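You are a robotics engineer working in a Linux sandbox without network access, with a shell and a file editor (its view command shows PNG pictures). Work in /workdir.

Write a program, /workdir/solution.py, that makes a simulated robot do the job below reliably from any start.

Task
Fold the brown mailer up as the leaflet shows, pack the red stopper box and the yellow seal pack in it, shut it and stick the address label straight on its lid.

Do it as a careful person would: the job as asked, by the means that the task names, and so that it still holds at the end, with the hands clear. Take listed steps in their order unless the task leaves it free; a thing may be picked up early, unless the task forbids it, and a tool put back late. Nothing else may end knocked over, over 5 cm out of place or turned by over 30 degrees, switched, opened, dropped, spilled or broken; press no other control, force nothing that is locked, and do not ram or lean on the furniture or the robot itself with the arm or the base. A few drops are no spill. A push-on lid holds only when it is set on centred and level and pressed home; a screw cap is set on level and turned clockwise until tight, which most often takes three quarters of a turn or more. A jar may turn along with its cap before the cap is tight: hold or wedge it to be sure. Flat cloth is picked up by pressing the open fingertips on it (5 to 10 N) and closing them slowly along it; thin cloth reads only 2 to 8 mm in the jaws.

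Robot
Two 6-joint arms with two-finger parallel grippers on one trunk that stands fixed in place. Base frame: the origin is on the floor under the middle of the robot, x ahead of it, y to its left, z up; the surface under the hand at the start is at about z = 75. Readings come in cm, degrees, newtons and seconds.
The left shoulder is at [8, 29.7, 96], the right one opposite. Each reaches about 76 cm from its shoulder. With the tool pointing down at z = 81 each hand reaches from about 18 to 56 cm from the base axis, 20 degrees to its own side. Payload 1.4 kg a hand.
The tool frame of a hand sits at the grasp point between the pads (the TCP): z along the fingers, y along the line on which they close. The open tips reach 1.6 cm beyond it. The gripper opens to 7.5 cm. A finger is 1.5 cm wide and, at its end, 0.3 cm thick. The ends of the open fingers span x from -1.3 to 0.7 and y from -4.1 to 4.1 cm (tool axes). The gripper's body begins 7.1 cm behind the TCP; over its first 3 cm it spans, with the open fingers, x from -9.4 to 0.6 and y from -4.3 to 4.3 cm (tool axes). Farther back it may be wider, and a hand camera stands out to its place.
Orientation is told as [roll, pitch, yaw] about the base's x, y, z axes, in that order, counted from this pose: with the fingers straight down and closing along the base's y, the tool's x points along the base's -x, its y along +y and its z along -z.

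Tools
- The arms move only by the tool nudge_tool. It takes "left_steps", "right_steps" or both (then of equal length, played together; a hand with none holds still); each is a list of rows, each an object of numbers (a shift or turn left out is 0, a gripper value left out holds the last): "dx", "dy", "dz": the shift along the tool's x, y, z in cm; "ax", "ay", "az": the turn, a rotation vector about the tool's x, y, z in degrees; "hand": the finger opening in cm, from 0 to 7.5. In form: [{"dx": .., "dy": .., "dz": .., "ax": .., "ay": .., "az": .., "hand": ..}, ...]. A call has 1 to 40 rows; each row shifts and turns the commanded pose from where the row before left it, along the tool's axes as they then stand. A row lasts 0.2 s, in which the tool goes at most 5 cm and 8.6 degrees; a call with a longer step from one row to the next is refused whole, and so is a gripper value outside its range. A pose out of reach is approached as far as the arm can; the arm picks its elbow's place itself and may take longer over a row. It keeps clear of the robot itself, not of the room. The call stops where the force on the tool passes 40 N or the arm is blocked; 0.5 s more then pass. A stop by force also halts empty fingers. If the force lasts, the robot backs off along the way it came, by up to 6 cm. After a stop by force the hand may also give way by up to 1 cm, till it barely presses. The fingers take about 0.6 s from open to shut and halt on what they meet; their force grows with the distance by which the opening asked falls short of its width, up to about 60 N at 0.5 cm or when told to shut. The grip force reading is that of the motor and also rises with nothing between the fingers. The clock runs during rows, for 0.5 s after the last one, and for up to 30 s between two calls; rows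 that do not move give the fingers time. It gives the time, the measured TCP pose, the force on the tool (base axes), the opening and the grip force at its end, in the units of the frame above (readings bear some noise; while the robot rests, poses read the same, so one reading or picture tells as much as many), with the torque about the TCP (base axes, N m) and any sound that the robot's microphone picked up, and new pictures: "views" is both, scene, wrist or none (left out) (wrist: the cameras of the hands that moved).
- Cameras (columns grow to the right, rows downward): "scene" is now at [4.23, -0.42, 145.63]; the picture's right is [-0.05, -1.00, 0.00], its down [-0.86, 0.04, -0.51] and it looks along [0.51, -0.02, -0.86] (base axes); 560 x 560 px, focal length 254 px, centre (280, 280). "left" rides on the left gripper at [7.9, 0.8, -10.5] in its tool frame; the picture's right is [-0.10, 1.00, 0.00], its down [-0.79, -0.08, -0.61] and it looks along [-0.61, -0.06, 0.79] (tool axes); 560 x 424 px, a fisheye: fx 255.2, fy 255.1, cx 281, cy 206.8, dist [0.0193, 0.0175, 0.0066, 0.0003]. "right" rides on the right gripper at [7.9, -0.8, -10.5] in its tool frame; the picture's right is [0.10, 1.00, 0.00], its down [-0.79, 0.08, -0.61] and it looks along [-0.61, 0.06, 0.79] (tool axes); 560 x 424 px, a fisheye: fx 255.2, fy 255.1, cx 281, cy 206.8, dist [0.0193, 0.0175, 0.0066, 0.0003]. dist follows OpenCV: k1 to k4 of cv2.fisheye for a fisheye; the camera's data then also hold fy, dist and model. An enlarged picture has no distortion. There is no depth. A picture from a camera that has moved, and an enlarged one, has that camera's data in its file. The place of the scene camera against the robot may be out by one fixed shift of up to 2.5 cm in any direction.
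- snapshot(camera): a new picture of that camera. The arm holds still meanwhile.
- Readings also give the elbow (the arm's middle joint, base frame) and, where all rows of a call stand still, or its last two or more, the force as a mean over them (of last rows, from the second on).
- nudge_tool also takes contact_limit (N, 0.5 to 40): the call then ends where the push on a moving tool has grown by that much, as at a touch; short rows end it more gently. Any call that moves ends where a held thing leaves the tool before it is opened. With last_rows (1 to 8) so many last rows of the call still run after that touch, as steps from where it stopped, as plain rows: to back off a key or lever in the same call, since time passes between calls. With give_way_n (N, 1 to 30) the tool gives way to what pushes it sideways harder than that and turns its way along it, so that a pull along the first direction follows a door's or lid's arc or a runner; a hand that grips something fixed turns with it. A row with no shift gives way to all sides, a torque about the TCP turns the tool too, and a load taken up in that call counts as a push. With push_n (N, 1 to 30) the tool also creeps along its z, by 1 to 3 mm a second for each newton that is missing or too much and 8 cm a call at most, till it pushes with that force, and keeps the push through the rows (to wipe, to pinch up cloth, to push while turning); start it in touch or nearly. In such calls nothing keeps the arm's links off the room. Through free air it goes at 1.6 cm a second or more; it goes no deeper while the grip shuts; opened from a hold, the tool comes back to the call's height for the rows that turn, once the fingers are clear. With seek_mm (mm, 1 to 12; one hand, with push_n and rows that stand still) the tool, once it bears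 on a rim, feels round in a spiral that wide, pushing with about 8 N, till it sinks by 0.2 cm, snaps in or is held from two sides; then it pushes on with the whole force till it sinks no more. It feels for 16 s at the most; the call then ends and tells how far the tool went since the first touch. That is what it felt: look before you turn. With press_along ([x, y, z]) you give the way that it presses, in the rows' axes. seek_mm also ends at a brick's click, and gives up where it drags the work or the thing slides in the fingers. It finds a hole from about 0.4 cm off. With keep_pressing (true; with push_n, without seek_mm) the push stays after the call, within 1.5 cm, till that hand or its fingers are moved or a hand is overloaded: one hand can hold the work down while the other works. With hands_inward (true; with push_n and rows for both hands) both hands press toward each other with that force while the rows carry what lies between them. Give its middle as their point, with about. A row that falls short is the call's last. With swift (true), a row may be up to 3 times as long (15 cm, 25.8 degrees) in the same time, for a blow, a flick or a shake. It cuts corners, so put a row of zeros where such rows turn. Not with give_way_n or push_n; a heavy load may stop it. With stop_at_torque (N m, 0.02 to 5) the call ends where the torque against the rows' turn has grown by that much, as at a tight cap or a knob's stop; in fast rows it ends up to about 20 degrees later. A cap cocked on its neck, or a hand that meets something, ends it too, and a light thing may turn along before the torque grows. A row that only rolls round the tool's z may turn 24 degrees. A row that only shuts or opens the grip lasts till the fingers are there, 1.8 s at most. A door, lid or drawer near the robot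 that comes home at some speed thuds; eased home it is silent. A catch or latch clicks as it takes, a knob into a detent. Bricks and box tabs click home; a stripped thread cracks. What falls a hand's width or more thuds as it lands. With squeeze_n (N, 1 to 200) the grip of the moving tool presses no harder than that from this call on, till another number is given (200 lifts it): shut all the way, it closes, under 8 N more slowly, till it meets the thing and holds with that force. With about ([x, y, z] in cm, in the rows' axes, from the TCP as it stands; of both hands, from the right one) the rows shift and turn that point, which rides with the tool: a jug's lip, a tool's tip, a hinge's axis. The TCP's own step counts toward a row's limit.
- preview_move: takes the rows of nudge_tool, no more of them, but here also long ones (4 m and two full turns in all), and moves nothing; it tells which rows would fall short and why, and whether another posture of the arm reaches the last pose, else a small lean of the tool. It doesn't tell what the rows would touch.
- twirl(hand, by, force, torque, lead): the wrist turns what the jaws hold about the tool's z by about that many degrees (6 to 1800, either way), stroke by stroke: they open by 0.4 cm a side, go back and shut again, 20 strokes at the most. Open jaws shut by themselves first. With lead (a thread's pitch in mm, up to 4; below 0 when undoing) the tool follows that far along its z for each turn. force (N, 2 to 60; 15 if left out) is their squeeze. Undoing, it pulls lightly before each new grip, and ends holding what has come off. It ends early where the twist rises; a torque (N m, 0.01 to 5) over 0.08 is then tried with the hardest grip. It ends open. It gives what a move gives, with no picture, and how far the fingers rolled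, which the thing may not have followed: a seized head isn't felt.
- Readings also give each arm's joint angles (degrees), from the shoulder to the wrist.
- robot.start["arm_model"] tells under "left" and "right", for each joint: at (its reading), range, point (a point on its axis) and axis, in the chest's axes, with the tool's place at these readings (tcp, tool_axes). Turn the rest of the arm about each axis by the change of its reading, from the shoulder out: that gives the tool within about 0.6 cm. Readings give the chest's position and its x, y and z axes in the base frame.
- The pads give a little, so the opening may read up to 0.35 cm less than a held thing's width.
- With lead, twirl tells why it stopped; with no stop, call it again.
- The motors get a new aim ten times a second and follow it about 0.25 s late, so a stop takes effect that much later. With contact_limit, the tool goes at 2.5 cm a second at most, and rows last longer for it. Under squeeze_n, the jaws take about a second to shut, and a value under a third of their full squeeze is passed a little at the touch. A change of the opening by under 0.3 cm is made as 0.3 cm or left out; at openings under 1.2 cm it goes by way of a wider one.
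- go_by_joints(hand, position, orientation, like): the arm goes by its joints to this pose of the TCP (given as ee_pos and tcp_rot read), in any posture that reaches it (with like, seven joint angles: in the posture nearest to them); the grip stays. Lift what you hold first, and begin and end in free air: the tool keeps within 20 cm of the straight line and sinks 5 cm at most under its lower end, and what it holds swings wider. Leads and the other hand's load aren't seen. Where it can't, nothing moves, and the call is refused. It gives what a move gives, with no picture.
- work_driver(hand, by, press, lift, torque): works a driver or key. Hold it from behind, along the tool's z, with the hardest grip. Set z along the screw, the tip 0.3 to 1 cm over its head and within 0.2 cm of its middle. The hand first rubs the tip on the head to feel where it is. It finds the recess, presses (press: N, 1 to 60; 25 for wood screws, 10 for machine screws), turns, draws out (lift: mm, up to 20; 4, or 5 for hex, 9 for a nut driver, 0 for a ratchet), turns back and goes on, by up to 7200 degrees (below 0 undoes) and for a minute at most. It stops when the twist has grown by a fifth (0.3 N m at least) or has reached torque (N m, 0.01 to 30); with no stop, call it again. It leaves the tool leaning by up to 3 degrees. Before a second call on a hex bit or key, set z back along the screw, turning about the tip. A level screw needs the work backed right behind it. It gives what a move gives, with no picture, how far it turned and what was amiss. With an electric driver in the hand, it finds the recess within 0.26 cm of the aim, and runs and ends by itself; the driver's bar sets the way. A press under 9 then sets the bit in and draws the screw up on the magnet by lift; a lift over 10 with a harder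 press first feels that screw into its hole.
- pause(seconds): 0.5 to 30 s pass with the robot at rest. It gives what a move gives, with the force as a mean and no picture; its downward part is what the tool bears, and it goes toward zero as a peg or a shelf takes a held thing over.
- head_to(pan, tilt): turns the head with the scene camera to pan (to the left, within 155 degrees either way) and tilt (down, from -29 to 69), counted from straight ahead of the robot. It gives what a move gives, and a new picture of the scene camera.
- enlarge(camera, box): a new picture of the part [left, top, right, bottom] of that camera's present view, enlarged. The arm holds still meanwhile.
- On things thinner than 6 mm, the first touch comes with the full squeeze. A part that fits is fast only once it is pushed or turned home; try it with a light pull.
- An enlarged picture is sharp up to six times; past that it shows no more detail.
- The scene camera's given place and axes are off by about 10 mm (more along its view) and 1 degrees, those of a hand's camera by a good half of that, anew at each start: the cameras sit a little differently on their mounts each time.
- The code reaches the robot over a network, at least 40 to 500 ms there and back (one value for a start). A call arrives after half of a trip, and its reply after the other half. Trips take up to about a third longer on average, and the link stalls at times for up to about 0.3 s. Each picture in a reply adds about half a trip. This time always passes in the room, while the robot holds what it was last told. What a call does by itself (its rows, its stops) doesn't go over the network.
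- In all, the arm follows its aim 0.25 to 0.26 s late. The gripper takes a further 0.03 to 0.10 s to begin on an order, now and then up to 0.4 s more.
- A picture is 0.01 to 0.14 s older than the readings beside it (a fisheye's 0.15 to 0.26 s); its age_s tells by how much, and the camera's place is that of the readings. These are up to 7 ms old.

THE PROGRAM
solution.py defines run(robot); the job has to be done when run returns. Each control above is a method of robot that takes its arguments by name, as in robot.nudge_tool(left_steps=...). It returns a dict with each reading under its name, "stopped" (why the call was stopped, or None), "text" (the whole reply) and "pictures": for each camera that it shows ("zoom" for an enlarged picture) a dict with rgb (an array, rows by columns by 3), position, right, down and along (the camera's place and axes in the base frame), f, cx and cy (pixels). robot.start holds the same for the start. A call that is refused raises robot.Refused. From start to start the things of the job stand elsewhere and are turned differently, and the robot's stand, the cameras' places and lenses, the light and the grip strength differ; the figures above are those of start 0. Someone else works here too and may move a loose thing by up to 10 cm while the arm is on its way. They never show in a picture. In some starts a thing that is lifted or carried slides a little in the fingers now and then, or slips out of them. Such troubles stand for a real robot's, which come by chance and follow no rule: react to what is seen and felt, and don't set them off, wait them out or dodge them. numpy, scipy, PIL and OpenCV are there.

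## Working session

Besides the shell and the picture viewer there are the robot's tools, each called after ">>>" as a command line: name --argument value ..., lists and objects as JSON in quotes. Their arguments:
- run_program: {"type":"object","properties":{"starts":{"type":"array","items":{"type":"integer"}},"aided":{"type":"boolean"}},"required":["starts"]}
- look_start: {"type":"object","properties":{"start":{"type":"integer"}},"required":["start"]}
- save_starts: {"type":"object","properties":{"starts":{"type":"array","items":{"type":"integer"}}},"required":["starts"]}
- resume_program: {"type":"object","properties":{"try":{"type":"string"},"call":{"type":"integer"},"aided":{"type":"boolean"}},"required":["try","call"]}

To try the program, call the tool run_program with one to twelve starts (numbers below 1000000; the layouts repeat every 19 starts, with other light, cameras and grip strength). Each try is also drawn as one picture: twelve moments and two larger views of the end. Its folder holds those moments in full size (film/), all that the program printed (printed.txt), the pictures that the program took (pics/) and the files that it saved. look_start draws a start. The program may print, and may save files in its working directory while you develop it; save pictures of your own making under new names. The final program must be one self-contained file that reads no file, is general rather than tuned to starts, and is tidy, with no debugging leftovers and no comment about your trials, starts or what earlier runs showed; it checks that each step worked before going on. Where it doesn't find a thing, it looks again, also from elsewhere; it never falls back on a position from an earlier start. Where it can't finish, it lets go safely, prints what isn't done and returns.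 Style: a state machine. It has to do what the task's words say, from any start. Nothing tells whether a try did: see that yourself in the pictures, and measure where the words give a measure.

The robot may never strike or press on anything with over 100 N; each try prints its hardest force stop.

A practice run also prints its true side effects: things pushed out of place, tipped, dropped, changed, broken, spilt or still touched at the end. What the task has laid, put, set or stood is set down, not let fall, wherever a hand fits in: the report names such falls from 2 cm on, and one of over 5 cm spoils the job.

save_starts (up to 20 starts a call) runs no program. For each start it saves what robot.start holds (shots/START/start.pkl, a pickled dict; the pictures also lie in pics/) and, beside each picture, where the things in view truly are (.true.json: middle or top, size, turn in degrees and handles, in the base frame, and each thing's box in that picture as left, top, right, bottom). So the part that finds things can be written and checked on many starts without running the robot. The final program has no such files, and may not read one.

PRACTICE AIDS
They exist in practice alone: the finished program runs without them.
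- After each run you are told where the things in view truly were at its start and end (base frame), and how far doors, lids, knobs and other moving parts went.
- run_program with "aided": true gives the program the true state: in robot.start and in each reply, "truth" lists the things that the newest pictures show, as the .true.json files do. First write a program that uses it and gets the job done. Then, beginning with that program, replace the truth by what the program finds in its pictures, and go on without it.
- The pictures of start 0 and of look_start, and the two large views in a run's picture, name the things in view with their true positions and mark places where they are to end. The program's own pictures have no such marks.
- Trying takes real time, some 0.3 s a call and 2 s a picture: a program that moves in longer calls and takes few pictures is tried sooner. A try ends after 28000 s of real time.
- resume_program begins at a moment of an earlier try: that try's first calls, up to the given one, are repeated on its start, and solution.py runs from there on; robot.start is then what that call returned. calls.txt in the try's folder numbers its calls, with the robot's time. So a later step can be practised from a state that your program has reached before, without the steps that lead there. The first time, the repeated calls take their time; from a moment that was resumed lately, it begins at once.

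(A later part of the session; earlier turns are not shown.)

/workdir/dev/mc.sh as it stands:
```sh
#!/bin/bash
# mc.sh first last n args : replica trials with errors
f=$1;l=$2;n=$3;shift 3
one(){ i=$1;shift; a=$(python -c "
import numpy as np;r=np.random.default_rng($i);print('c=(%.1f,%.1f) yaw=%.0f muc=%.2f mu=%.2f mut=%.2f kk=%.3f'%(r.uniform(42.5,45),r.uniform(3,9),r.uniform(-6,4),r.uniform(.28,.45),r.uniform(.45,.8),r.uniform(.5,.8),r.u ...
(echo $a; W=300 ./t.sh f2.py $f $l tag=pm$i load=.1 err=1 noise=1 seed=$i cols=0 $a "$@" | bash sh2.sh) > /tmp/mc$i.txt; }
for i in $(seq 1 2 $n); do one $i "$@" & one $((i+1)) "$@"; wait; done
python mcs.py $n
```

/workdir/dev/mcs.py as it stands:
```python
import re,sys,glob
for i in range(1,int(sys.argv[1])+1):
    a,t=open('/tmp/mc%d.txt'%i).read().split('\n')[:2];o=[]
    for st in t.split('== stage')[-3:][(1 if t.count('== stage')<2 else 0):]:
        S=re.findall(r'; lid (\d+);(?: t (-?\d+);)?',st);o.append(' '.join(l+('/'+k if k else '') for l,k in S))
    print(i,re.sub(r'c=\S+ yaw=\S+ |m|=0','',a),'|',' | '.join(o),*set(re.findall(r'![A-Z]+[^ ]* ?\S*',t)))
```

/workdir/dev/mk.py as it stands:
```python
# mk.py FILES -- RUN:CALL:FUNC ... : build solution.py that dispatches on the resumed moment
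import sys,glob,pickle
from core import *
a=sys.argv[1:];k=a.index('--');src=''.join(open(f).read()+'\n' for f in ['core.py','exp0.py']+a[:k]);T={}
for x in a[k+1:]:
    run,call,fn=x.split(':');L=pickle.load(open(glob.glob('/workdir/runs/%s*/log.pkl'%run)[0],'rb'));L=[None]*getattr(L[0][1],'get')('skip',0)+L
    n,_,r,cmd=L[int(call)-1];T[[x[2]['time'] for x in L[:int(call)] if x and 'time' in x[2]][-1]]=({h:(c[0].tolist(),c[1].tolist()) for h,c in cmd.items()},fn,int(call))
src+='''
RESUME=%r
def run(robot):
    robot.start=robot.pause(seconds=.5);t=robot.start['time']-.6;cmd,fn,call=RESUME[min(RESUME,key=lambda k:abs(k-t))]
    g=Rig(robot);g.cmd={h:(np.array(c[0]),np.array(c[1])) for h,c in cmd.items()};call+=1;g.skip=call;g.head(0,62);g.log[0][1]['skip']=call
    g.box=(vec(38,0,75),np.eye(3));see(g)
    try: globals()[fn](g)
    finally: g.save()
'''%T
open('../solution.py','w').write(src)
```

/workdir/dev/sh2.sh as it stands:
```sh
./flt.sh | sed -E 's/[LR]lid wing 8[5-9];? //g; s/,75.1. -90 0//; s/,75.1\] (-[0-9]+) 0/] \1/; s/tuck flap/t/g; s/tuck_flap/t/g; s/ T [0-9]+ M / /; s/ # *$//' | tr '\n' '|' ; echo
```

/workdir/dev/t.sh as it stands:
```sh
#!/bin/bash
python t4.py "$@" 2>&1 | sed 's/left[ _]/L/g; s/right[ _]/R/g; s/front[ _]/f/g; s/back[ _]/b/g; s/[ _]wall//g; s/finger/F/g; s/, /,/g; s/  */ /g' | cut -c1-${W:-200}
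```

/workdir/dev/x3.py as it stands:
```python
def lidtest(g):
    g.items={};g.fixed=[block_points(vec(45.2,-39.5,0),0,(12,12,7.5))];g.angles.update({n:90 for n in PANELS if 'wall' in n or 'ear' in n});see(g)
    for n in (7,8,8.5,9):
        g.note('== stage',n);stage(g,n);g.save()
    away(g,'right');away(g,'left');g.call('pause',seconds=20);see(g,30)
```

```bash
cd /workdir/dev; cat sim.py
```

```text
"""Own rough replica of robot + blank, same call interface as the real robot."""
import mujoco, numpy as np, cv2
from core import *
from guard import body_room,arm_room
T=.25
def prism(name,pts,z0=-T/2,z1=T/2):
    v=[(a/100,b/100,z/100) for a,b in pts for z in (z0,z1)]
    return '<mesh name="%s" vertex="%s"/>'%(name,' '.join('%g %g %g'%p for p in v))
def rect(u0,u1,v0,v1): return [(u0,v0),(u1,v0),(u1,v1),(u0,v1)]
def panels():
    P={}  # name: parent, hinge point(u,v), axis, outline, hinge length
    P['front wall']=('',(-6.15,0),(0,1,0),rect(-13.15,-6.3,-9.5,9.5),19)
    P['back wall']=('',(6.15,0),(0,-1,0),rect(6.3,13.23,-9.5,9.5),19)
    P['lid']=('back wall',(13.23,0),(0,-1,0),rect(13.3,25.24,-8.7,8.7),17.4)
    P['tuck flap']=('lid',(25.24,0),(0,-1,0),[(25.3,-8.25),(29.6,-8.25),(31.1,-7.6),(31.8,-6.05),(31.8,6.05),(31.1,7.6),(29.6,8.25),(25.3,8.25)],16.5)
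    for h,s in SIDE.items():
        m=lambda L:[(a,s*b) for a,b in L]
        ear=[(6.45,9.55),(6.45,14.75),(6.8,15.1),(11.4,15.1),(12.8,12.65),(13,9.55)]
        P[h+' front ear']=('front wall',(-9,s*9.48),(s,0,0),m([(-a,b) for a,b in ear]),6.5)
        P[h+' back ear']=('back wall',(9,s*9.48),(s,0,0),m(ear),6.5)
        P[h+' outer wall']=('',(0,s*9.83),(s,0,0),m(rect(-6.27,6.27,9.9,16.92)),12.3)
        P[h+' wall top']=(h+' outer wall',(0,s*16.92),(s,0,0),m(rect(-5.85,5.85,17.05,17.47)),11.7)
        P[h+' inner wall']=(h+' wall top',(0,s*17.6),(s,0,0),m([(-5.85,17.7),(5.85,17.7),(5.55,24.5),(-5.55,24.5)]),11.7)
        P[h+' lid wing']=('lid',(19,s*8.7),(s,0,0),m([(13.5,8.75),(14.1,10.7),(15.3,12.2),(16.9,13.7),(18.6,14.85),(22.4,14.85),(24.55,8.75)]),11)
    return P
P=panels()
def f3(v,k=100): return ' '.join('%g'%(x/k) for x in v)
class Sim:
    class Refused(Exception): pass
    def __init__(s,c=(36,0),yaw=0,mu=.75,mut=.75,kk=.065,back=14,items=(),extra='',seed=0,err=0,hi=172,load=0,muc=.4):
        s.back=back;s.set=np.zeros(len(P));s.snap=.22;rng=np.random.default_rng(seed);A=[];names=[]
        def body(n):
            par,hp,ax,out,L=P[n];pp=P[par][1] if par else (0,0);id=n.replace(' ','_')
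            A.append(prism(id,[(a-hp[0],b-hp[1]) for a,b in out]))
            top=100 if 'wall top' in n else 114 if 'inner' in n else hi
            return '<body name="%s" pos="%s"><joint name="%s" axis="%s" stiffness="%g" damping="%g" armature="2e-5" range="-90 %g"/><geom class="card" type="mesh" mesh="%s"/>%s</body>'%(id,f3((hp[0]-pp[0],hp[1]-pp[1],0)),id,f3(ax,1),kk*L,kk*L*.02,top,id,''.join(body(k) for k in P if P[k][0]==n)+('<site name="%stab" pos="%s"/>'%(n.split()[0],f3((0,SIDE[n.split()[0]]*7.05,0)))+''.join('<geom class="card" type="box" pos="%s" size="%s"/>'%(f3((k*3.25,SIDE[n.split()[0]]*6.68,0)),f3((1.15,.5,T/2))) for k in (1,-1)) if 'inner' in n else ''))
        blank='<body name="blank" pos="%s" euler="0 0 %g"><freejoint/>%s%s</body>'%(f3((c[0],c[1],75.125)),yaw,''.join('<geom class="card" type="box" pos="%s" size="%s"/>'%(f3((u,v,0)),f3((a,b,T/2))) for u,v,a,b in [(0,0,6.15,8.85)]+[(u,k*v,a,b) for k in (1,-1) for u,v,a,b in ((0,9.55,6.15,.2),(0,9.1,1.95,.25),(5.325,9.1,.825,.25),(-5.325,9.1,.825,.25))]),''.join(body(k) for k in P if P[k][0]=='')+''.join('<site name="%sslot" pos="%s"/>'%(h,f3((0,sg*9.15,.04))) for h,sg in SIDE.items()))
        arms='';act='';eq=''.join('<connect site1="%stab" site2="%sslot" active="false" solref=".01 1"/>'%(h,h) for h in SIDE)
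        sec=[(1.6,-.5,.5,.15),(1.5,-.68,.6,.26),(-1.2,-3.4,.6,.75),(-5.9,-8.1,.6,2.8),(-7.1,-9.3,.6,2.8)]
        for sg in (1,-1):
            for nm,idx in (('a',(0,1,2)),('b',(2,3,4))):
                v=[(x,sg*y,sec[i][0]) for i in idx for x in sec[i][1:3] for y in ((.04,.04+sec[i][3]) if i==0 else (0,sec[i][3]))]
                A.append('<mesh name="f%s%d" vertex="%s"/>'%(nm,sg+1,' '.join(f3(p) for p in v)))
        for h,sg in SIDE.items():
            steps=((6,30*sg,96),(2,0,0),(0,0,26.4),(-6,0,24.5),(0,0,7.4),(0,0,0));hs=(-sg*EZ,EY,EY,EY,-sg*EX,EY)
            ct='contype="%d" conaffinity="%d"'%((2,5) if sg>0 else (4,3))
            G=['','<geom type="capsule" fromto="0 0 0.05 0 0 .264" size=".035" %s rgba=".9 .9 .9 1" mass="1"/>'%ct,'<geom type="capsule" fromto="-.06 0 0.02 -.06 0 .245" size=".033" %s rgba=".9 .9 .9 1" mass="1"/>'%ct,'<geom type="capsule" fromto="0 0 0 0 0 .074" size=".038" %s rgba=".3 .3 .3 1" mass=".4"/>'%ct,'','']
            x=''
            for i in range(6):
                x+='<body name="%s%d" pos="%s" gravcomp="1"><inertial pos="0 0 %g" mass="%g" diaginertia=".002 .002 .002"/><joint name="%s%d" axis="%s" armature="%g" damping="%g" frictionloss="%g"/>%s'%(h,i,f3(steps[i]),(0,.13,.12,.04,0,0)[i],(.3,1.2,1,.4,.3,.1)[i],h,i,f3(hs[i],1),.03 if i<3 else .003,6 if i<3 else .7,.45 if i<3 else .06,G[i])
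                act+='<position joint="%s%d" kp="%g"/>'%(h,i,STIFFNESS[i])
            R=axes(-sg*EY,EX)@from_rotvec(rng.normal(0,1,3)*2*err);q=Rotation.from_matrix(R).as_quat(scalar_first=True)
            col='rgba="%s 1"'%('.35 .35 .55' if sg>0 else '.35 .5 .35')
            x+='<body name="%s" pos="%s" quat="%s" gravcomp="1">'%(h,f3(vec(4.4,-16.63*sg,0)+rng.normal(0,1,3)*.15*err),f3(q,1))
            x+='<geom name="%s body" type="box" pos="%s" size="%s" mass=".3" %s %s/>'%(h,f3((-4.4,0,-8.4)),f3((5,4.3,1.3)),ct,col)
            x+='<geom name="%s motor" type="capsule" fromto="%s %s" size=".03" mass=".3" %s %s/>'%(h,f3((-4.4,0,-11)),f3((-4.4,0,-17)),ct,col)
            x+='<geom name="%s stalk" type="capsule" fromto="%s %s" size=".007" mass=".01" %s %s/>'%(h,f3((0,0,-11)),f3((8.5,.8*sg,-11.5)),ct,col)
            x+='<geom name="%s cam" type="box" pos="%s" euler="0 -37 0" size="%s" mass=".03" %s %s/>'%(h,f3((8.7,.8*sg,-11.5)),f3((1.8,1.8,1.5)),ct,col)
            for k in (1,-1):
                x+='<body gravcomp="1"><joint name="%sf%d" type="slide" axis="0 %d 0" range="0 .0375" damping="300" armature="1"/>'%(h,k+1,k)+''.join('<geom name="%s finger%s%d" type="mesh" mesh="f%s%d" mass=".03" friction="%g .01 .0001" condim="4" priority="1" %s %s/>'%(h,n,k+1,n,k+1,mu,ct,col) for n in 'ab')+'</body>'
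            arms+=x+'</body>'*7
            act+='<position joint="%sf2" kp="48000" forcerange="-120 120"/>'%h
            eq+='<joint joint1="%sf0" joint2="%sf2" solref=".004 1"/>'%(h,h)
        xml='''<mujoco><option timestep="0.001" cone="elliptic" impratio="40" integrator="implicitfast"/><default><geom solref=".004 1" solimp=".98 .995 .001" friction="%g"/><default class="card"><geom density="%g" rgba=".8 .6 .35 1"/></default></default><asset>%s</asset><worldbody><geom name="table" type="plane" pos="0 0 .75" size="1 1 .1" priority="1" friction="%g" rgba=".6 .6 .62 1"/>%s%s%s</worldbody><equality>%s</equality><actuator>%s</actuator></mujoco>'''%(muc,160,''.join(A),mut,blank,arms,extra,eq,act)
        s.m=m=mujoco.MjModel.from_xml_string(xml);s.d=d=mujoco.MjData(m)
        m.body_mass[m.body('blank').id]+=load
        s.adr=np.array([m.joint(n.replace(' ','_')).qposadr[0] for n in P])
        s.jid=np.array([m.joint(n.replace(' ','_')).id for n in P]);s.k0=m.jnt_stiffness[s.jid].copy()
        s.j={h:np.array([m.joint('%s%d'%(h,i)).qposadr[0] for i in range(6)]) for h in SIDE}
        s.a={'left':0,'right':7};s.cmd={};s.open={};s.frames=[];s.film=0;s.touch={};s.view=dict(az=200,el=35,size=50)
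        for h,sg in SIDE.items(): s.put(h,vec(28,25*sg,97),DOWN,7.5)
        s.start=s.reply()
    def put(s,h,p,R,o):
        q=np.radians(joints_for(h,p,R)[0]);d=s.d;d.qpos[s.j[h]]=q;d.ctrl[s.a[h]:s.a[h]+7]=np.r_[q,o/200]
        for k in (0,2): d.qpos[s.m.joint('%sf%d'%(h,k)).qposadr[0]]=o/200
        s.cmd[h]=(p,R);s.open[h]=o;mujoco.mj_forward(s.m,d)
    def fold(s,**k):
        for n,a in k.items():
            for i,name in enumerate(P):
                if name.endswith(n.replace('_',' ')): s.d.qpos[s.adr[i]]=np.radians(a[0] if type(a)==tuple else a);r=a[1] if type(a)==tuple else a;s.m.qpos_spring[s.adr[i]]=np.radians(r);s.set[i]=np.radians(r/.58+14)
        mujoco.mj_forward(s.m,s.d);s.start=s.reply()
    def run(s,t,to=None):
        m,d=s.m,s.d;n=max(1,int(round(t/.02)));c0=d.ctrl.copy();y=np.radians(s.back)
        for i in range(n):
            if to is not None:
                d.ctrl[:]=c0+(to-c0)*(i+1)/n
            for _ in range(4):
                mujoco.mj_step(m,d,5)
                q=d.qpos[s.adr];r0=m.qpos_spring[s.adr];s.set=np.maximum(s.set,q);sb=y+.42*np.maximum(0,s.set-y)
                m.qpos_spring[s.adr]=np.clip(r0,q-sb,q+sb);m.jnt_stiffness[s.jid]=s.k0*y/sb
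            for k,(h,sg) in enumerate(SIDE.items()):
                if not d.eq_active[k] and np.linalg.norm(d.site(h+'tab').xpos-d.site(h+'slot').xpos)<s.snap/100: d.eq_active[k]=1;s.touch['CLICK',h]=1
            if i%5==0:
                f=np.zeros(6)
                for k in range(d.ncon):
                    c=d.contact[k];a,b=[m.geom(g).name or m.body(m.geom_bodyid[g]).name for g in c.geom]
                    if any(m.geom_contype[g]>1 for g in c.geom):
                        mujoco.mj_contactForce(m,d,k,f);key=tuple(sorted(x[:-1] if 'finger' in x else x for x in (a,b)));s.touch[key]=max(s.touch.get(key,0),f[0])
    def reply(s):
        d=s.d;r={'time':round(d.time,1),'stopped':None,'text':'','pictures':{}}
        for h in SIDE:
            q=np.degrees(d.qpos[s.j[h]]);pts,dirs,p,R=chain(h,q)
            J=np.c_[np.cross(dirs,(p-pts)/100),dirs];w=np.linalg.lstsq(J,STIFFNESS*(np.radians(q)-d.ctrl[s.a[h]:s.a[h]+6]),rcond=None)[0]
            r.update({h+'_ee_pos':list(np.round(p,2)),h+'_tcp_rot':list(to_rpy(R)),h+'_ft_force':np.round(w[:3],1).tolist(),h+'_moment':np.round(w[3:],2).tolist(),h+'_opening':round(200*d.joint(h+'f2').qpos[0],2),h+'_grasp_force':0})
        b=d.body('blank');R=b.xmat.reshape(3,3)
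        r['truth']=[dict(name='brown mailer',centre=np.round(b.xpos*100,1).tolist(),yaw=round(np.degrees(np.arctan2(R[1,0],R[0,0]))-90),tilt=round(np.degrees(np.arccos(min(1,R[2,2])))))]+[dict(name='brown mailer '+n,now=np.degrees(d.qpos[a])) for n,a in zip(P,s.adr)]
        return r
    def nudge_tool(s,left_steps=None,right_steps=None,squeeze_n=None,**k):
        rows={h:r for h,r in (('left',left_steps),('right',right_steps)) if r};short={}
        if squeeze_n:
            for h in rows: s.m.actuator_forcerange[s.a[h]+6]=np.array([-2,2])*min(60,squeeze_n)
        for i in range(len(next(iter(rows.values())))):
            to=s.d.ctrl.copy();t=.2
            for h,rr in rows.items():
                w=rr[i];p,R=s.cmd[h];dp=vec(*[w.get(k,0) for k in ('dx','dy','dz')]);dr=vec(*[w.get(k,0) for k in ('ax','ay','az')])
                if np.linalg.norm(dp)>5 or np.linalg.norm(dr)>8.6: raise s.Refused('long row')
                p=p+R@dp;R=R@from_rotvec(dr);q,room=joints_for(h,p,R)
                if room<-2: short[h+' hand out of reach']=(np.round(p,1).tolist(),np.round(q).tolist());continue
                s.cmd[h]=(p,R);to[s.a[h]:s.a[h]+6]=np.radians(q)
                if 'hand' in w:
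                    o=w['hand']
                    if o!=s.open[h] and not dp.any() and not dr.any(): t=.8
                    s.open[h]=o;s.d.ctrl[s.a[h]+6]=to[s.a[h]+6]=o/200 if o>0 else -.002
            if i%2==0 or i==len(rr)-1:
                for h in rows:
                    d,k=body_room(h,*s.cmd[h])
                    if d<0: key=('!GUARD '+h,'-'.join(k));s.touch[key]=max(s.touch.get(key,0),-d*10+.3)
                d,k=arm_room(s.cmd['left'],s.cmd['right'],s.open['left'],s.open['right'])
                if d<2: key=('!ARMS','-'.join(k));s.touch[key]=max(s.touch.get(key,0),(2-d)*10+.3)
            s.run(t,to)
            if s.film and i%s.film==0: s.shot()
            if short: break
        s.run(.5);r=s.reply();r.update(short);return r
    def pause(s,seconds): s.run(seconds);return s.reply()
    def head_to(s,**k):
        r=s.reply();r['pictures']['scene']=dict(position=vec(4,0,146),right=-EY,down=vec(-.86,0,-.51),along=vec(.51,0,-.86),f=250,cx=280,cy=280);return r
    def enlarge(s,**k): s.shot();return s.reply()
    def draw(s,az=200,el=35,size=50,at=None,n=330):
        m,d=s.m,s.d;c=(d.body('blank').xpos*100+EZ*6) if at is None else np.array(at,float)
        a,e=np.radians([az,el]);w=-vec(np.cos(a)*np.cos(e),np.sin(a)*np.cos(e),np.sin(e));r=unit(np.cross(w,EZ));dn=np.cross(w,r)
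        D=150;g=(np.arange(n)/n-.5)*size/D;V=w+g[None,:,None]*r+g[:,None,None]*dn;V=V.reshape(-1,3);V/=np.linalg.norm(V,axis=1)[:,None]
        gid=np.zeros(n*n,np.int32);dist=np.zeros(n*n);N=np.zeros(n*n*3)
        mujoco.mj_multiRay(m,d,(c-w*D)/100,V.ravel(),None,1,-1,gid,dist,N,n*n,10)
        sh=.55+.45*np.abs(N.reshape(-1,3)@unit(vec(-.3,.45,.85)));im=(m.geom_rgba[gid,:3]*sh[:,None]*255).reshape(n,n,3);G=gid.reshape(n,n)
        im[(G!=np.roll(G,1,0))|(G!=np.roll(G,1,1))]*=.55
        return np.ascontiguousarray(im.astype(np.uint8))
    def shot(s,label='',**k):
        im=s.draw(**{**s.view,**k});cv2.putText(im,'%.1f %s'%(s.d.time,label),(3,12),0,.42,(255,255,0));s.frames.append(im)
    def sheet(s,cols=4,sl=slice(None),out='/tmp/a.png'):
        F=s.frames[sl];F=F+[np.zeros_like(F[0])]*(-len(F)%cols)
        cv2.imwrite(out,np.vstack([np.hstack(F[i:i+cols]) for i in range(0,len(F),cols)])[:,:,::-1])
    def state(s):
        import copy
        return dict(qpos=s.d.qpos.copy(),ctrl=s.d.ctrl.copy(),eq=s.d.eq_active.copy(),spring=s.m.qpos_spring.copy(),set=s.set.copy(),cmd=dict(s.cmd),open=dict(s.open),fr=s.m.actuator_forcerange.copy(),t=s.d.time)
    def restore(s,a):
        s.d.qpos[:]=a['qpos'];s.d.qvel[:]=0;s.d.ctrl[:]=a['ctrl'];s.d.eq_active[:]=a['eq'];s.m.qpos_spring[:]=a['spring'];s.set=a['set'].copy();s.cmd=dict(a['cmd']);s.open=dict(a['open']);s.m.actuator_forcerange[:]=a['fr'];s.d.time=a['t']
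        mujoco.mj_forward(s.m,s.d);s.start=s.reply()
    def touched(s):
        t=', '.join('%s|%s %.0f'%(a,b,f) for (a,b),f in s.touch.items() if f>.2);s.touch={};return t
```

```bash
cd /workdir/dev; cp f2.py f2_corner.py; cp f2_twohand.py f2.py; ls /tmp/st_pm* | wc -l; time ./mc.sh 9 9 12 r2=3.3
```

```text
64
1 uc.44 u.56 ut.63 kk.072 | 35/53 34/53 35/110 53/110 64/118 64/118 63/100 91/89 90/89
2 uc.30 u.66 ut.72 kk.060 | 41/56 41/56 41/126 49/127 54/130 57/130 61/128 65/124 71/119 71/119 70/99 91/89 90/89
3 uc.38 u.48 ut.63 kk.066 | 44/52 44/52 45/123 53/122 54/125 56/124 59/122 63/122 66/123 66/123 66/100 91/89 90/89
4 uc.29 u.66 ut.61 kk.071 | 41/54 41/54 43/124 56/122 64/126 67/123 67/123 65/99 91/89 90/89
5 uc.33 u.47 ut.62 kk.064 | 38/51 38/51 39/119 47/116 52/119 56/122 60/122 64/122 68/121 68/121 67/100 91/89 90/89
6 uc.34 u.80 ut.69 kk.069 | 39/55 39/55 39/123 47/120 53/124 58/125 62/123 67/118 67/118 65/99 91/89 90/89
7 uc.32 u.56 ut.76 kk.057 | 39/56 39/56 44/122 48/123 48/123 49/123 50/123 51/134 53/132 57/129 62/126 67/121 72/117 72/117 76/98 91/89 90/89
8 uc.41 u.75 ut.62 kk.065 | 43/56 43/56 43/132 48/129 50/131 51/132 53/131 55/129 57/128 57/128 58/128 58/128 58/129 58/131 58/130 58/130 62/100 91/89 90/89
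9 uc.41 u.70 ut.77 kk.072 | 41/54 41/54 42/117 44/120 50/127 52/129 57/127 63/126 69/119 69/119 67/100 91/89 90/89
10 uc.31 u.63 ut.54 kk.069 | 37/54 37/54 38/119 46/116 47/116 51/122 54/124 58/124 63/124 68/119 68/119 67/100 91/89 90/89
11 uc.28 u.50 ut.78 kk.058 | 36/55 36/55 49/110 62/114 79/114 79/114 77/93 91/89 90/89
12 uc.31 u.57 ut.57 kk.069 | 37/47 36/47 43/108 52/111 60/122 62/125 62/125 62/100 91/89 90/89
real	1m51.142s
user	3m19.896s
sys	0m2.521s
```

```bash
cd /workdir/dev; sed -i 's/r2=4.3,/r2=3.3,/' f2.py; python mk.py f2.py x3.py -- 028_start28:202:lidtest 028_start47:136:lidtest && python -m py_compile ../solution.py && tail -8 ../solution.py | cut -c1-200; grep -c "def shut" ../solution.py; ls ../runs | tail
```

```text
RESUME={349.4: ({'left': ([30.0, 27.0, 93.0], [[-1.0, 0.0, 0.0], [0.0, 1.0, 0.0], [0.0, 0.0, -1.0]]), 'right': ([30.0, -27.0, 93.0], [[-1.0, 0.0, 0.0], [0.0, 1.0, 0.0], [0.0, 0.0, -1.0]])}, 'lidtest',
def run(robot):
    robot.start=robot.pause(seconds=.5);t=robot.start['time']-.6;cmd,fn,call=RESUME[min(RESUME,key=lambda k:abs(k-t))]
    g=Rig(robot);g.cmd={h:(np.array(c[0]),np.array(c[1])) for h,c in cmd.items()};call+=1;g.skip=call;g.head(0,62);g.log[0][1]['skip']=call
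    g.box=(vec(38,0,75),np.eye(3));see(g)
    try: globals()[fn](g)
    finally: g.save()
1
025_start28
026_start28
027_start28
027_start47
027_start9
028_start28
028_start47
028_start66
028_start9
029_start28
```

>>> resume_program --try "028_start28" --call 202 --aided true

```text
start 28: the program ran to its end; ended at 489 s after 75 calls; force stops 0; side effects: none; picture: runs/030_start28/film.png
truly, at the start (base frame, cm): brown mailer middle [35.9, -0.1, 75.1], turned -85.0 degrees; red stopper box middle [49.5, 30.2, 76.4], turned 166.0 degrees; brown mailer inside top [36.3, 0.0, 75.3], turned -85.0 degrees; yellow seal pack middle [71.4, 25.8, 75.9], turned 138.0 degrees; address label middle [41.0, -39.5, 82.5], turned -91.0 degrees; brown mailer right front ear middle [27.5, -13.1, 75.1], turned to -0.0 degrees (shut 90.0, open 0.0); brown mailer right outer wall middle [37.1, -13.4, 75.1], turned to 0.0 degrees (shut 90.0, open 0.0); brown mailer right wall top middle [37.5, -17.3, 75.1], turned to 0.0 degrees (shut 90.0, open 0.0); brown mailer right inner wall middle [37.8, -21.1, 75.1], turned to 0.0 degrees (shut 90.0, open 0.0); brown mailer front wall middle [26.2, -0.9, 75.1], turned to 0.0 degrees (shut 90.0, open 0.0); brown mailer right back ear middle [46.5, -11.4, 75.1], turned to 0.0 degrees (shut 90.0, open 0.0); brown mailer back wall middle [45.5, 0.8, 75.1], turned to -0.0 degrees (shut 90.0, open 0.0); brown mailer left front ear middle [25.2, 11.3, 75.1], turned to -0.0 degrees (shut 90.0, open 0.0); brown mailer right lid wing middle [56.1, -9.6, 75.1], turned to 0.0 degrees (shut 90.0, open 0.0); brown mailer left outer wall middle [34.6, 13.3, 75.1], turned to 0.0 degrees (shut 90.0, open 0.0); brown mailer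 lid middle [55.0, 1.7, 75.1], turned to -0.0 degrees (shut 90.0, open 0.0)
truly, at the end (base frame, cm): brown mailer middle [43.2, -13.6, 75.1], turned -40.0 degrees; red stopper box middle [40.7, -11.4, 76.7], turned -131.0 degrees; brown mailer inside top [43.4, -13.3, 75.3], turned -40.0 degrees; yellow seal pack middle [46.1, -16.4, 76.2], turned -128.0 degrees; address label middle [41.0, -39.5, 82.5], turned -91.0 degrees; brown mailer tuck flap middle [43.0, -13.9, 94.1], turned to 65.5 degrees (shut 90.0, open 0.0); brown mailer front wall middle [39.2, -18.3, 78.7], turned to 89.2 degrees (shut 90.0, open 0.0); brown mailer left front ear middle [33.7, -10.1, 78.6], turned to 89.5 degrees (shut 90.0, open 0.0); brown mailer left wall top middle [35.9, -7.4, 82.3], turned to 87.8 degrees (shut 90.0, open 0.0); brown mailer left lid wing middle [36.9, -4.9, 87.4], turned to 50.3 degrees (shut 90.0, open 0.0); brown mailer lid middle [46.1, -10.1, 88.0], turned to 17.9 degrees (shut 90.0, open 0.0); brown mailer right wall top middle [50.4, -19.8, 82.3], turned to 88.6 degrees (shut 90.0, open 0.0); brown mailer left inner wall middle [36.2, -7.7, 78.8], turned to 91.6 degrees (shut 90.0, open 0.0); brown mailer left outer wall middle [35.7, -7.2, 78.7], turned to 89.6 degrees (shut 90.0, open 0.0); brown mailer right lid wing middle [52.6, -18.4, 87.4], turned to 54.5 degrees (shut 90.0, open 0.0); label feeder middle [45.0, -39.6, 78.7], turned -91.0 degrees
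truly, parts that move: brown mailer right front ear turns from 90 (shut) to 0 (open) degrees: -0 at the start, -0 to 89.5 on the way, 89.5 at the end; brown mailer right outer wall turns from 90 (shut) to 0 (open) degrees: 0 at the start, 0 to 89.6 on the way, 89.6 at the end; brown mailer right wall top turns from 90 (shut) to 0 (open) degrees: 0 at the start, 0 to 88.9 on the way, 88.6 at the end; brown mailer right inner wall turns from 90 (shut) to 0 (open) degrees: 0 at the start, 0 to 90.8 on the way, 90.8 at the end; brown mailer front wall turns from 90 (shut) to 0 (open) degrees: 0 at the start, 0 to 89.5 on the way, 89.2 at the end; brown mailer right back ear turns from 90 (shut) to 0 (open) degrees: 0 at the start, 0 to 0 on the way, 0 at the end; brown mailer back wall turns from 90 (shut) to 0 (open) degrees: -0 at the start, -0 to 91.1 on the way, 88.9 at the end; brown mailer left front ear turns from 90 (shut) to 0 (open) degrees: -0 at the start, -0 to 89.5 on the way, 89.5 at the end
```

```bash
cd /workdir/dev; cat ls.sh; ./ls.sh 030 0 | cut -c1-170; grep -a "!!" ../runs/030*/log.txt
```

```text
#!/bin/bash
# ls.sh RUN FROM TO : truth lines of a log, short
f=$(ls -d /workdir/runs/$1* | head -1)/log.txt
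sed -n "/stage ${2:-0}\$/,/stage ${3:-99}\$/p" $f | grep -E '^   |^==|NOT' | sed -E 's/left /L/g; s/right /R/g; s/front /f/g; s/back /b/g; s/ ?wall top/top/g; s/ wall//g; s/  */ /g; s/, /,/g; s/,75.1\]/]/; s/\.0 0;/;/; s/lid wing/wing/g; s/tuck flap/t/' | python -c "
import sys,re
last={}
for l in sys.stdin:
    l=l.strip()
    if l.startswith('T '):
        p=[x.strip() for x in l.split(' ',2)[2].split(';')] if l.count(' ')>1 else [];o=[]
        for x in p:
            k=x.split(' ')[0]
            if not x: continue
            v=x.split(' ',1)[1]
            if k=='M':
                if last.get(k)!=v: o.append(v)
            elif k not in last or abs(float(last[k])-float(v))>1.5: o.append(k+v)
            else: continue
            last[k]=v
        print(l.split(' ')[1]+':',*o,end=' | ')
    else: print(('\n' if '==' in l else '')+l[:150],end=' | ')
"
echo
```

View /workdir/runs/030_start28/film.png

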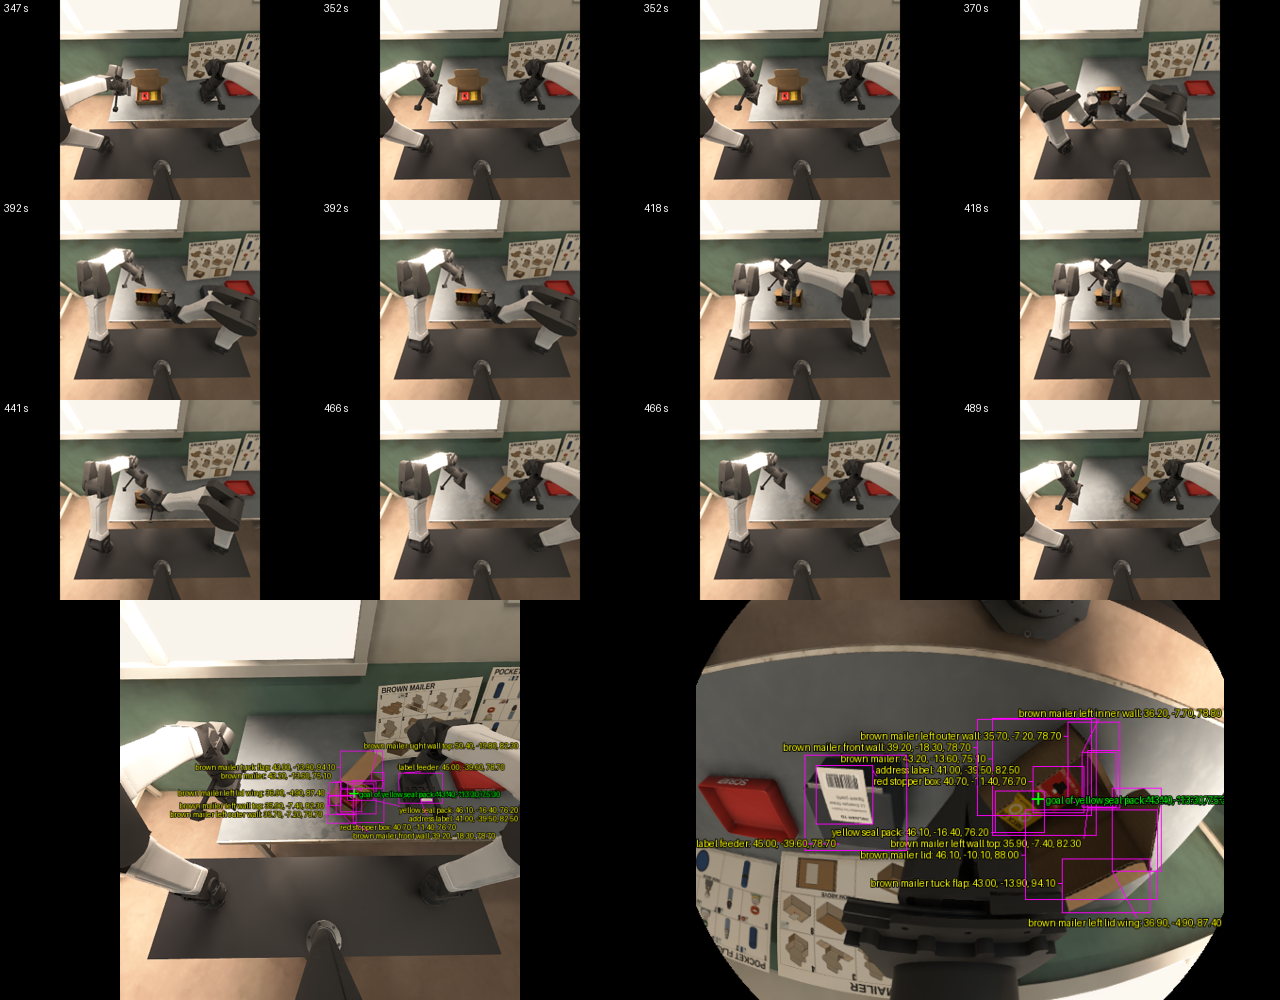

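```bash
cd /workdir/dev; ./ls.sh 030 7 | cut -c1-900; cat mont.py; python mont.py 030 zoom 0:40 8 190
```

```text
== stage 7 | 210: [44.3,8.7,75.2] -88 Rwing20 Lwing15 Rtop89 Ltop88 lid1 Router90 Louter90 Rinner91 Linner92 Lfear90 | 212: [44.2,8.8,75.2] -90 Rwing92 Lwing91 lid-1 t-13 | 214: [44.0,8.7,75.2] -89 Rwing94 lid47 fwall89 | 219: Lwing88 | route 3 0 0.4 | 225: [42.5,8.2,75.2] -96 lid42 Rwing88 t-1 bwall91 | felt: 64N 4.0 | 227: [42.4,8.3] -96 lid65 | 229: lid43 | 232: | 
== stage 8 | route 4 0 0.2 | 235: [42.3,8.3] -96 | 237: [42.2,8.4,75.2] -95 t36 | 239: [42.1,8.4] -96 t15 | 
== stage 8.5 | route 4 0 0.1 | 242: [42.0,8.4,75.2] -95 t45 | 244: t69 | 246: [42.0,8.4] -95 t101 lid40 Rfear90 | 248: t51 | 
== stage 9 | 250: [41.9,8.4] -95 | 253: [40.6,8.6] -92 | 256: t121 | felt: 41/125d 4.0 A 41 N 5.9 V 1.5 | 258: | felt: 48/126d 4.4 A 48 N 5.5 V 2.5 | 260: | felt: 54/126d 4.5 A 55 N 5.0 V 2.4 | 262: [40.5,8.6] -92 | felt: 62/134d 3.9 A 61 N 4.5 V 2.9 | 264: [39.9,8.8] -89 | felt: 68/130d 4.3 A 69 N 3.5 V 2.5 | 265: | 267: [39.2,8.7] -85 t68 lid29 Lwing86 Rwing86 | 270: [40.8,4.6] -43 bwall88 lid12 t147 Lwing50 | 273: [40.9,4.4,76.3] -40.0 11 t92 Rwing55 | 277: [43.2,-13.6] -40 t66 lid18 | 
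import sys,glob
from PIL import Image,ImageDraw
def mont(files,out='/tmp/a.png',cols=3,size=560):
    rows=(len(files)+cols-1)//cols
    ims=[Image.open(f).convert('RGB') for f in files]
    ims=[i.resize((size,int(size*i.height/i.width)),Image.LANCZOS) for i in ims]
    hh=max(i.height for i in ims)
    W=Image.new('RGB',(cols*size,rows*hh))
    for i,(f,im) in enumerate(zip(files,ims)):
        ImageDraw.Draw(im).text((3,3),f.split('/')[-1][:-4],fill=(255,255,0))
        W.paste(im,(i%cols*size,i//cols*hh))
    W.save(out)
if __name__=='__main__':
    run=sorted(glob.glob('/workdir/runs/%s*'%sys.argv[1]))[0]
    f=sorted(glob.glob(run+'/pics/*%s.png'%sys.argv[2]))
    print(len(f))
    f=eval('f[%s]'%sys.argv[3]) if ',' not in sys.argv[3] else [f[i] for i in eval(sys.argv[3])]
    mont(f,cols=int(sys.argv[4]) if len(sys.argv)>4 else 3,size=int(sys.argv[5]) if len(sys.argv)>5 else 560)
29
```

View /tmp/a.png

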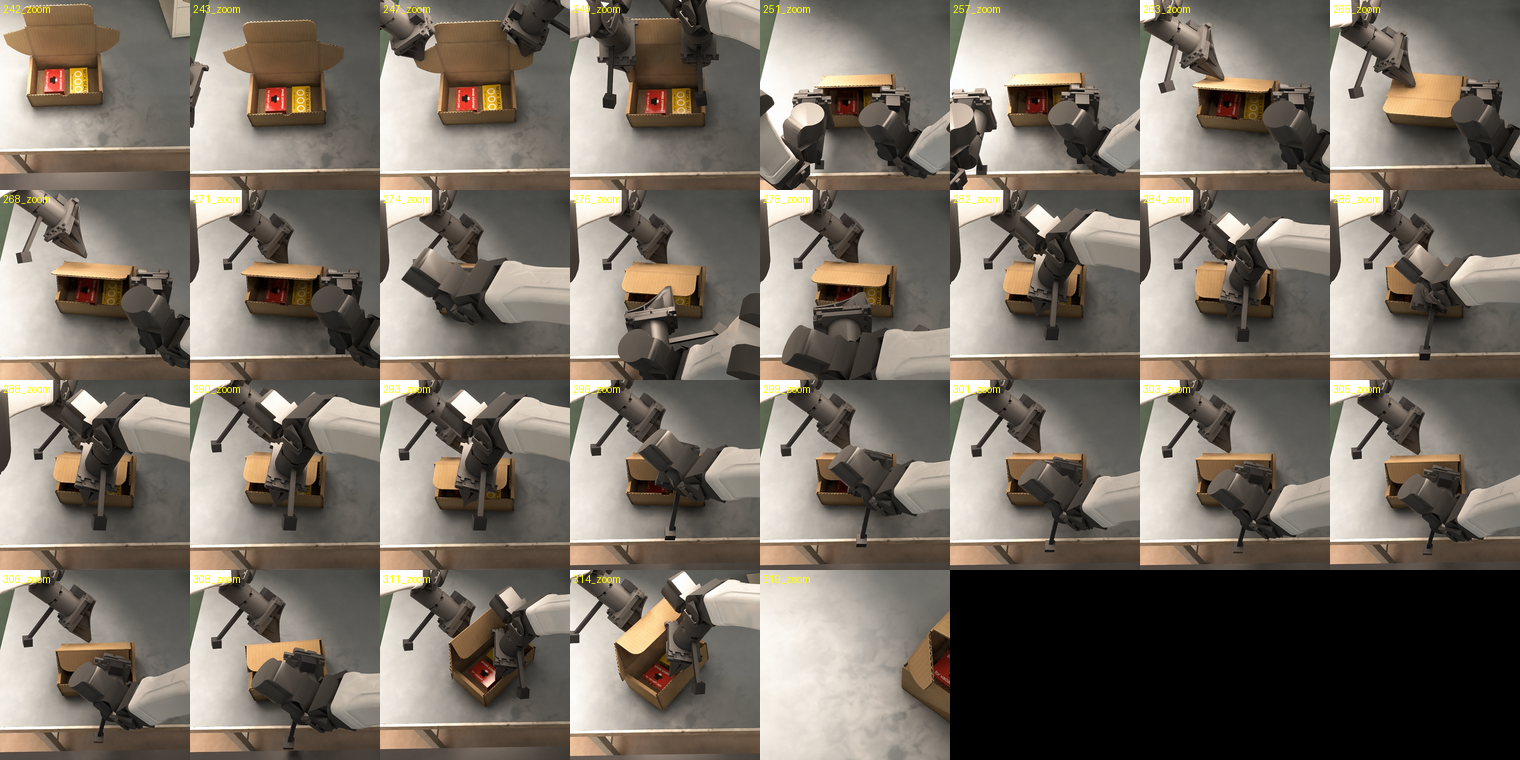

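```bash
cd /workdir/dev; sed -n '/stage 9/,$p' ../runs/030*/log.txt | sed -E 's/left /L/g; s/right /R/g; s/front /f/g; s/back /b/g; s/ ?wall top/top/g; s/ wall//g; s/  */ /g; s/[LR](top|outer|inner|fear|bear) [0-9]+;? ?//g' | head -40 | cut -c1-190; python - <<'E'
import pickle,glob
L=pickle.load(open(glob.glob('/workdir/runs/030*/log.pkl')[0],'rb'))
for i,(n,k,r,c) in enumerate(L):
    if n=='enlarge' and i>40: print(i+203,[(t['name'][13:],t.get('now')) for t in r['truth'] if 'lid' in t['name'] or 'tuck' in t['name']])
E
```

```text
== stage 9
249 Lt 429.6 at [47.7 10.8 86.75] err [-0.03 0.06 -0.41] [ 0.3 -0.3 -0.6] F [1.6, 0.5, 0.2] o 0.0 room 30
 T 250 M [41.9, 8.4, 75.1] -95.0 0; lid 40; tuck flap 51; Llid wing 88; bwall 91; Rlid wing 88; fwall 90
251 Lt 430.6 at [47.54 10.87 87.07] err [-0.11 0.18 -0.46] [ 0.3 -0.1 -0.4] F [0.6, -0.2, -0.3] o 0.0 room 30
252 Lt 433.2 at [45.75 11.3 85.41] err [ 0.83 -0.26 0.64] [-1.3 -2.8 -0.1] F [-1.4, 0.7, 0.5] o 0.0 room 33
 T 253 M [40.6, 8.6, 75.1] -92.0 0; lid 40; tuck flap 51; bwall 91; Llid wing 88; Rlid wing 88; fwall 90; 
254 Rt 435.4 at [33.73 7.36 93.49] err [0.02 0.07 0.3 ] [-0.3 -0.4 -0.3] F [-0.7, 0.3, 0.9] o 0.0 room 29
255 Rt 439.2 at [36.4 7.41 88.01] err [-1.43 0.95 -0.27] [0.5 2.7 2.6] F [-3.9, -1.8, 1.6] o 0.0 room 61
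255 Lt 439.2 at [45.74 11.41 85.37] err [ 2.27 -0.44 1.15] [-2.4 -6.3 -0. ] F [5.9, 0.2, 3.5] o 0.0 room 33
 T 256 M [40.6, 8.6, 75.1] -92.0 0; tuck flap 121; lid 40; bwall 91; Llid wing 88; fwall 90; Rlid wing 88; 
 T felt 41/125 d 4.0 A 41 N 5.9 V 1.5
257 Lt 441.0 at [45.94 11.5 85.08] err [ 3.05 -0.57 1.46] [-3.2 -8. -0.1] F [6.7, -0.6, 3.1] o 0.0 room 35
257 Rt 441.0 at [35.8 6.81 86.4 ] err [-0.77 0.56 0.08] [0.3 1.8 1.6] F [-2.6, 0.3, 1.3] o 0.0 room 56
 T 258 M [40.6, 8.6, 75.1] -92.0 0; tuck flap 122; lid 40; bwall 91; Llid wing 88; fwall 90; Rlid wing 88; 
 T felt 48/126 d 4.4 A 48 N 5.5 V 2.5
259 Lt 442.4 at [46.06 11.45 84.81] err [ 3.45 -0.64 1.46] [-3.4 -8.7 -0.1] F [8.1, -0.3, 4.6] o 0.0 room 36
259 Rt 442.4 at [35.47 6.93 85.17] err [-0.62 0.42 -0.07] [0.2 1.3 1.3] F [-1.9, 1.8, 0.9] o 0.0 room 50
 T 260 M [40.6, 8.6, 75.1] -92.0 0; tuck flap 120; lid 40; fwall 90; bwall 91; Llid wing 88; Rlid wing 88; 
 T felt 54/126 d 4.5 A 55 N 5.0 V 2.4
261 Lt 443.8 at [46.27 11.44 84.42] err [ 4.01 -0.77 1.51] [ -3.8 -10.3 0.1] F [5.0, -0.5, 4.5] o 0.0 room 39
261 Rt 443.8 at [35.6 7.06 84.45] err [-0.16 0.32 0.23] [0.2 0.8 0.6] F [-1.2, -1.0, -0.4] o 0.0 room 45
 T 262 M [40.5, 8.6, 75.1] -92.0 0; tuck flap 121; lid 40; fwall 90; bwall 91; Llid wing 88; Rlid wing 88; 
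 T felt 62/134 d 3.9 A 61 N 4.5 V 2.9
263 Lt 445.1 at [45.75 11.56 84.14] err [ 3.61 -0.6 1.47] [-3.3 -9.2 0.1] F [4.9, 0.0, 3.8] o 0.0 room 39
263 Rt 445.1 at [35.37 7.31 83.04] err [-0.13 0.31 0.19] [-0. 0.6 0.5] F [-1.2, -0.4, 1.0] o 0.0 room 45
 T 264 M [39.9, 8.8, 75.1] -89.0 0; fwall 90; tuck flap 121; lid 40; bwall 91; Llid wing 88; Rlid wing 88; 
 T felt 68/130 d 4.3 A 69 N 3.5 V 2.5
 T 265 M [39.9, 8.8, 75.1] -89.0 0; fwall 90; tuck flap 121; lid 40; bwall 91; Llid wing 88; Rlid wing 88; 
266 Rt 447.9 at [32.29 6.48 89.59] err [-0.05 0.06 -0.45] [-0.5 0.9 0.3] F [-0.1, -0.6, -0.6] o 0.0 room 44
266 Lt 447.9 at [45.26 11.86 83.79] err [ 1.6 -0.24 1.14] [-1.7 -4.2 -0. ] F [3.7, 0.6, 2.9] o 0.0 room 38
 T 267 M [39.2, 8.7, 75.1] -85.0 0; tuck flap 68; bwall 91; lid 29; Llid wing 86; fwall 90; Rlid wing 86; 
268 Rt 450.8 at [41.95 5.32 91.94] err [ 0.39 -0.76 -0.19] [-1.1 0.5 -0.7] F [2.4, -0.7, 1.2] o 0.0 room 34
269 Rt 457.6 at [35.84 3.22 80.36] err [1.86 2.19 2.59] [ 5.7 -3.3 -0.6] F [-1.6, -2.2, 6.1] o 0.0 room 59
269 Lt 457.6 at [45.15 11.94 82.26] err [-0.17 0.29 -0.29] [ 0.4 0.3 -0.1] F [0.3, 0.4, -1.0] o 0.0 room 41
 T 270 M [40.8, 4.6, 75.1] -43.0 0; fwall 89; bwall 88; lid 12; tuck flap 147; Llid wing 50; 
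271 Lt 459.8 at [45.1 12.04 87.82] err [-0.05 0.1 -0.44] [ 0.2 0.6 -0.3] F [-1.1, 0.4, -1.0] o 0.0 room 30
271 Rt 459.8 at [35.85 3.27 85.85] err [ 0.01 0.05 -0.51] [-0.4 0.7 -0.4] F [0.5, -1.6, -0.3] o 0.0 room 47
 T 273 M [40.9, 4.4, 76.3] -40.0 11; lid 12; fwall 89; tuck flap 92; bwall 88; Llid wing 50; Rlid wing 55; 
274 Rt 465.9 at [ 30.19 -26.41 92.86] err [ 0.19 0.59 -0.14] [ 0.1 0.2 -0.2] F [1.7, 0.4, 0.7] o 0.0 room 24
275 Lt 468.3 at [30.11 26.88 92.83] err [ 0.11 -0.12 -0.17] [-0.2 0.1 -0.6] F [1.3, 0.7, -0.6] o 0.0 room 24
245 [('tuck flap', 100.6), ('lid', 40.3), ('left lid wing', 88.1), ('right lid wing', 88.1)]
247 [('tuck flap', 50.9), ('lid', 40.2), ('left lid wing', 88.1)]
249 [('lid', 40.1), ('tuck flap', 50.8), ('left lid wing', 88.1), ('right lid wing', 88.1)]
252 [('lid', 40.3), ('tuck flap', 50.7), ('left lid wing', 88.1), ('right lid wing', 88.1)]
255 [('tuck flap', 121.1), ('lid', 40.3), ('left lid wing', 88.1), ('right lid wing', 88.1)]
257 [('tuck flap', 121.5), ('lid', 40.2), ('left lid wing', 88.1), ('right lid wing', 88.1)]
259 [('tuck flap', 119.9), ('lid', 39.7), ('left lid wing', 88.1), ('right lid wing', 88.1)]
261 [('tuck flap', 120.7), ('lid', 40.0), ('left lid wing', 88.1), ('right lid wing', 88.1)]
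263 [('tuck flap', 120.6), ('lid', 40.2), ('left lid wing', 88.1), ('right lid wing', 88.1)]
264 [('tuck flap', 120.6), ('lid', 40.2), ('left lid wing', 88.1), ('right lid wing', 88.1)]
266 [('tuck flap', 68.4), ('lid', 29.3), ('left lid wing', 86.5), ('right lid wing', 85.9)]
269 [('lid', 11.7), ('tuck flap', 146.9), ('left lid wing', 50.4)]
272 [('lid', 12.5), ('tuck flap', 91.6), ('left lid wing', 50.4), ('right lid wing', 54.6)]
276 [('tuck flap', 65.5), ('left lid wing', 50.3), ('lid', 17.9), ('right lid wing', 54.5)]
```

```bash
cd /workdir/dev; python mont.py 030 zoom 17,18,19,21,23,24 3 480
```

```text
29
```

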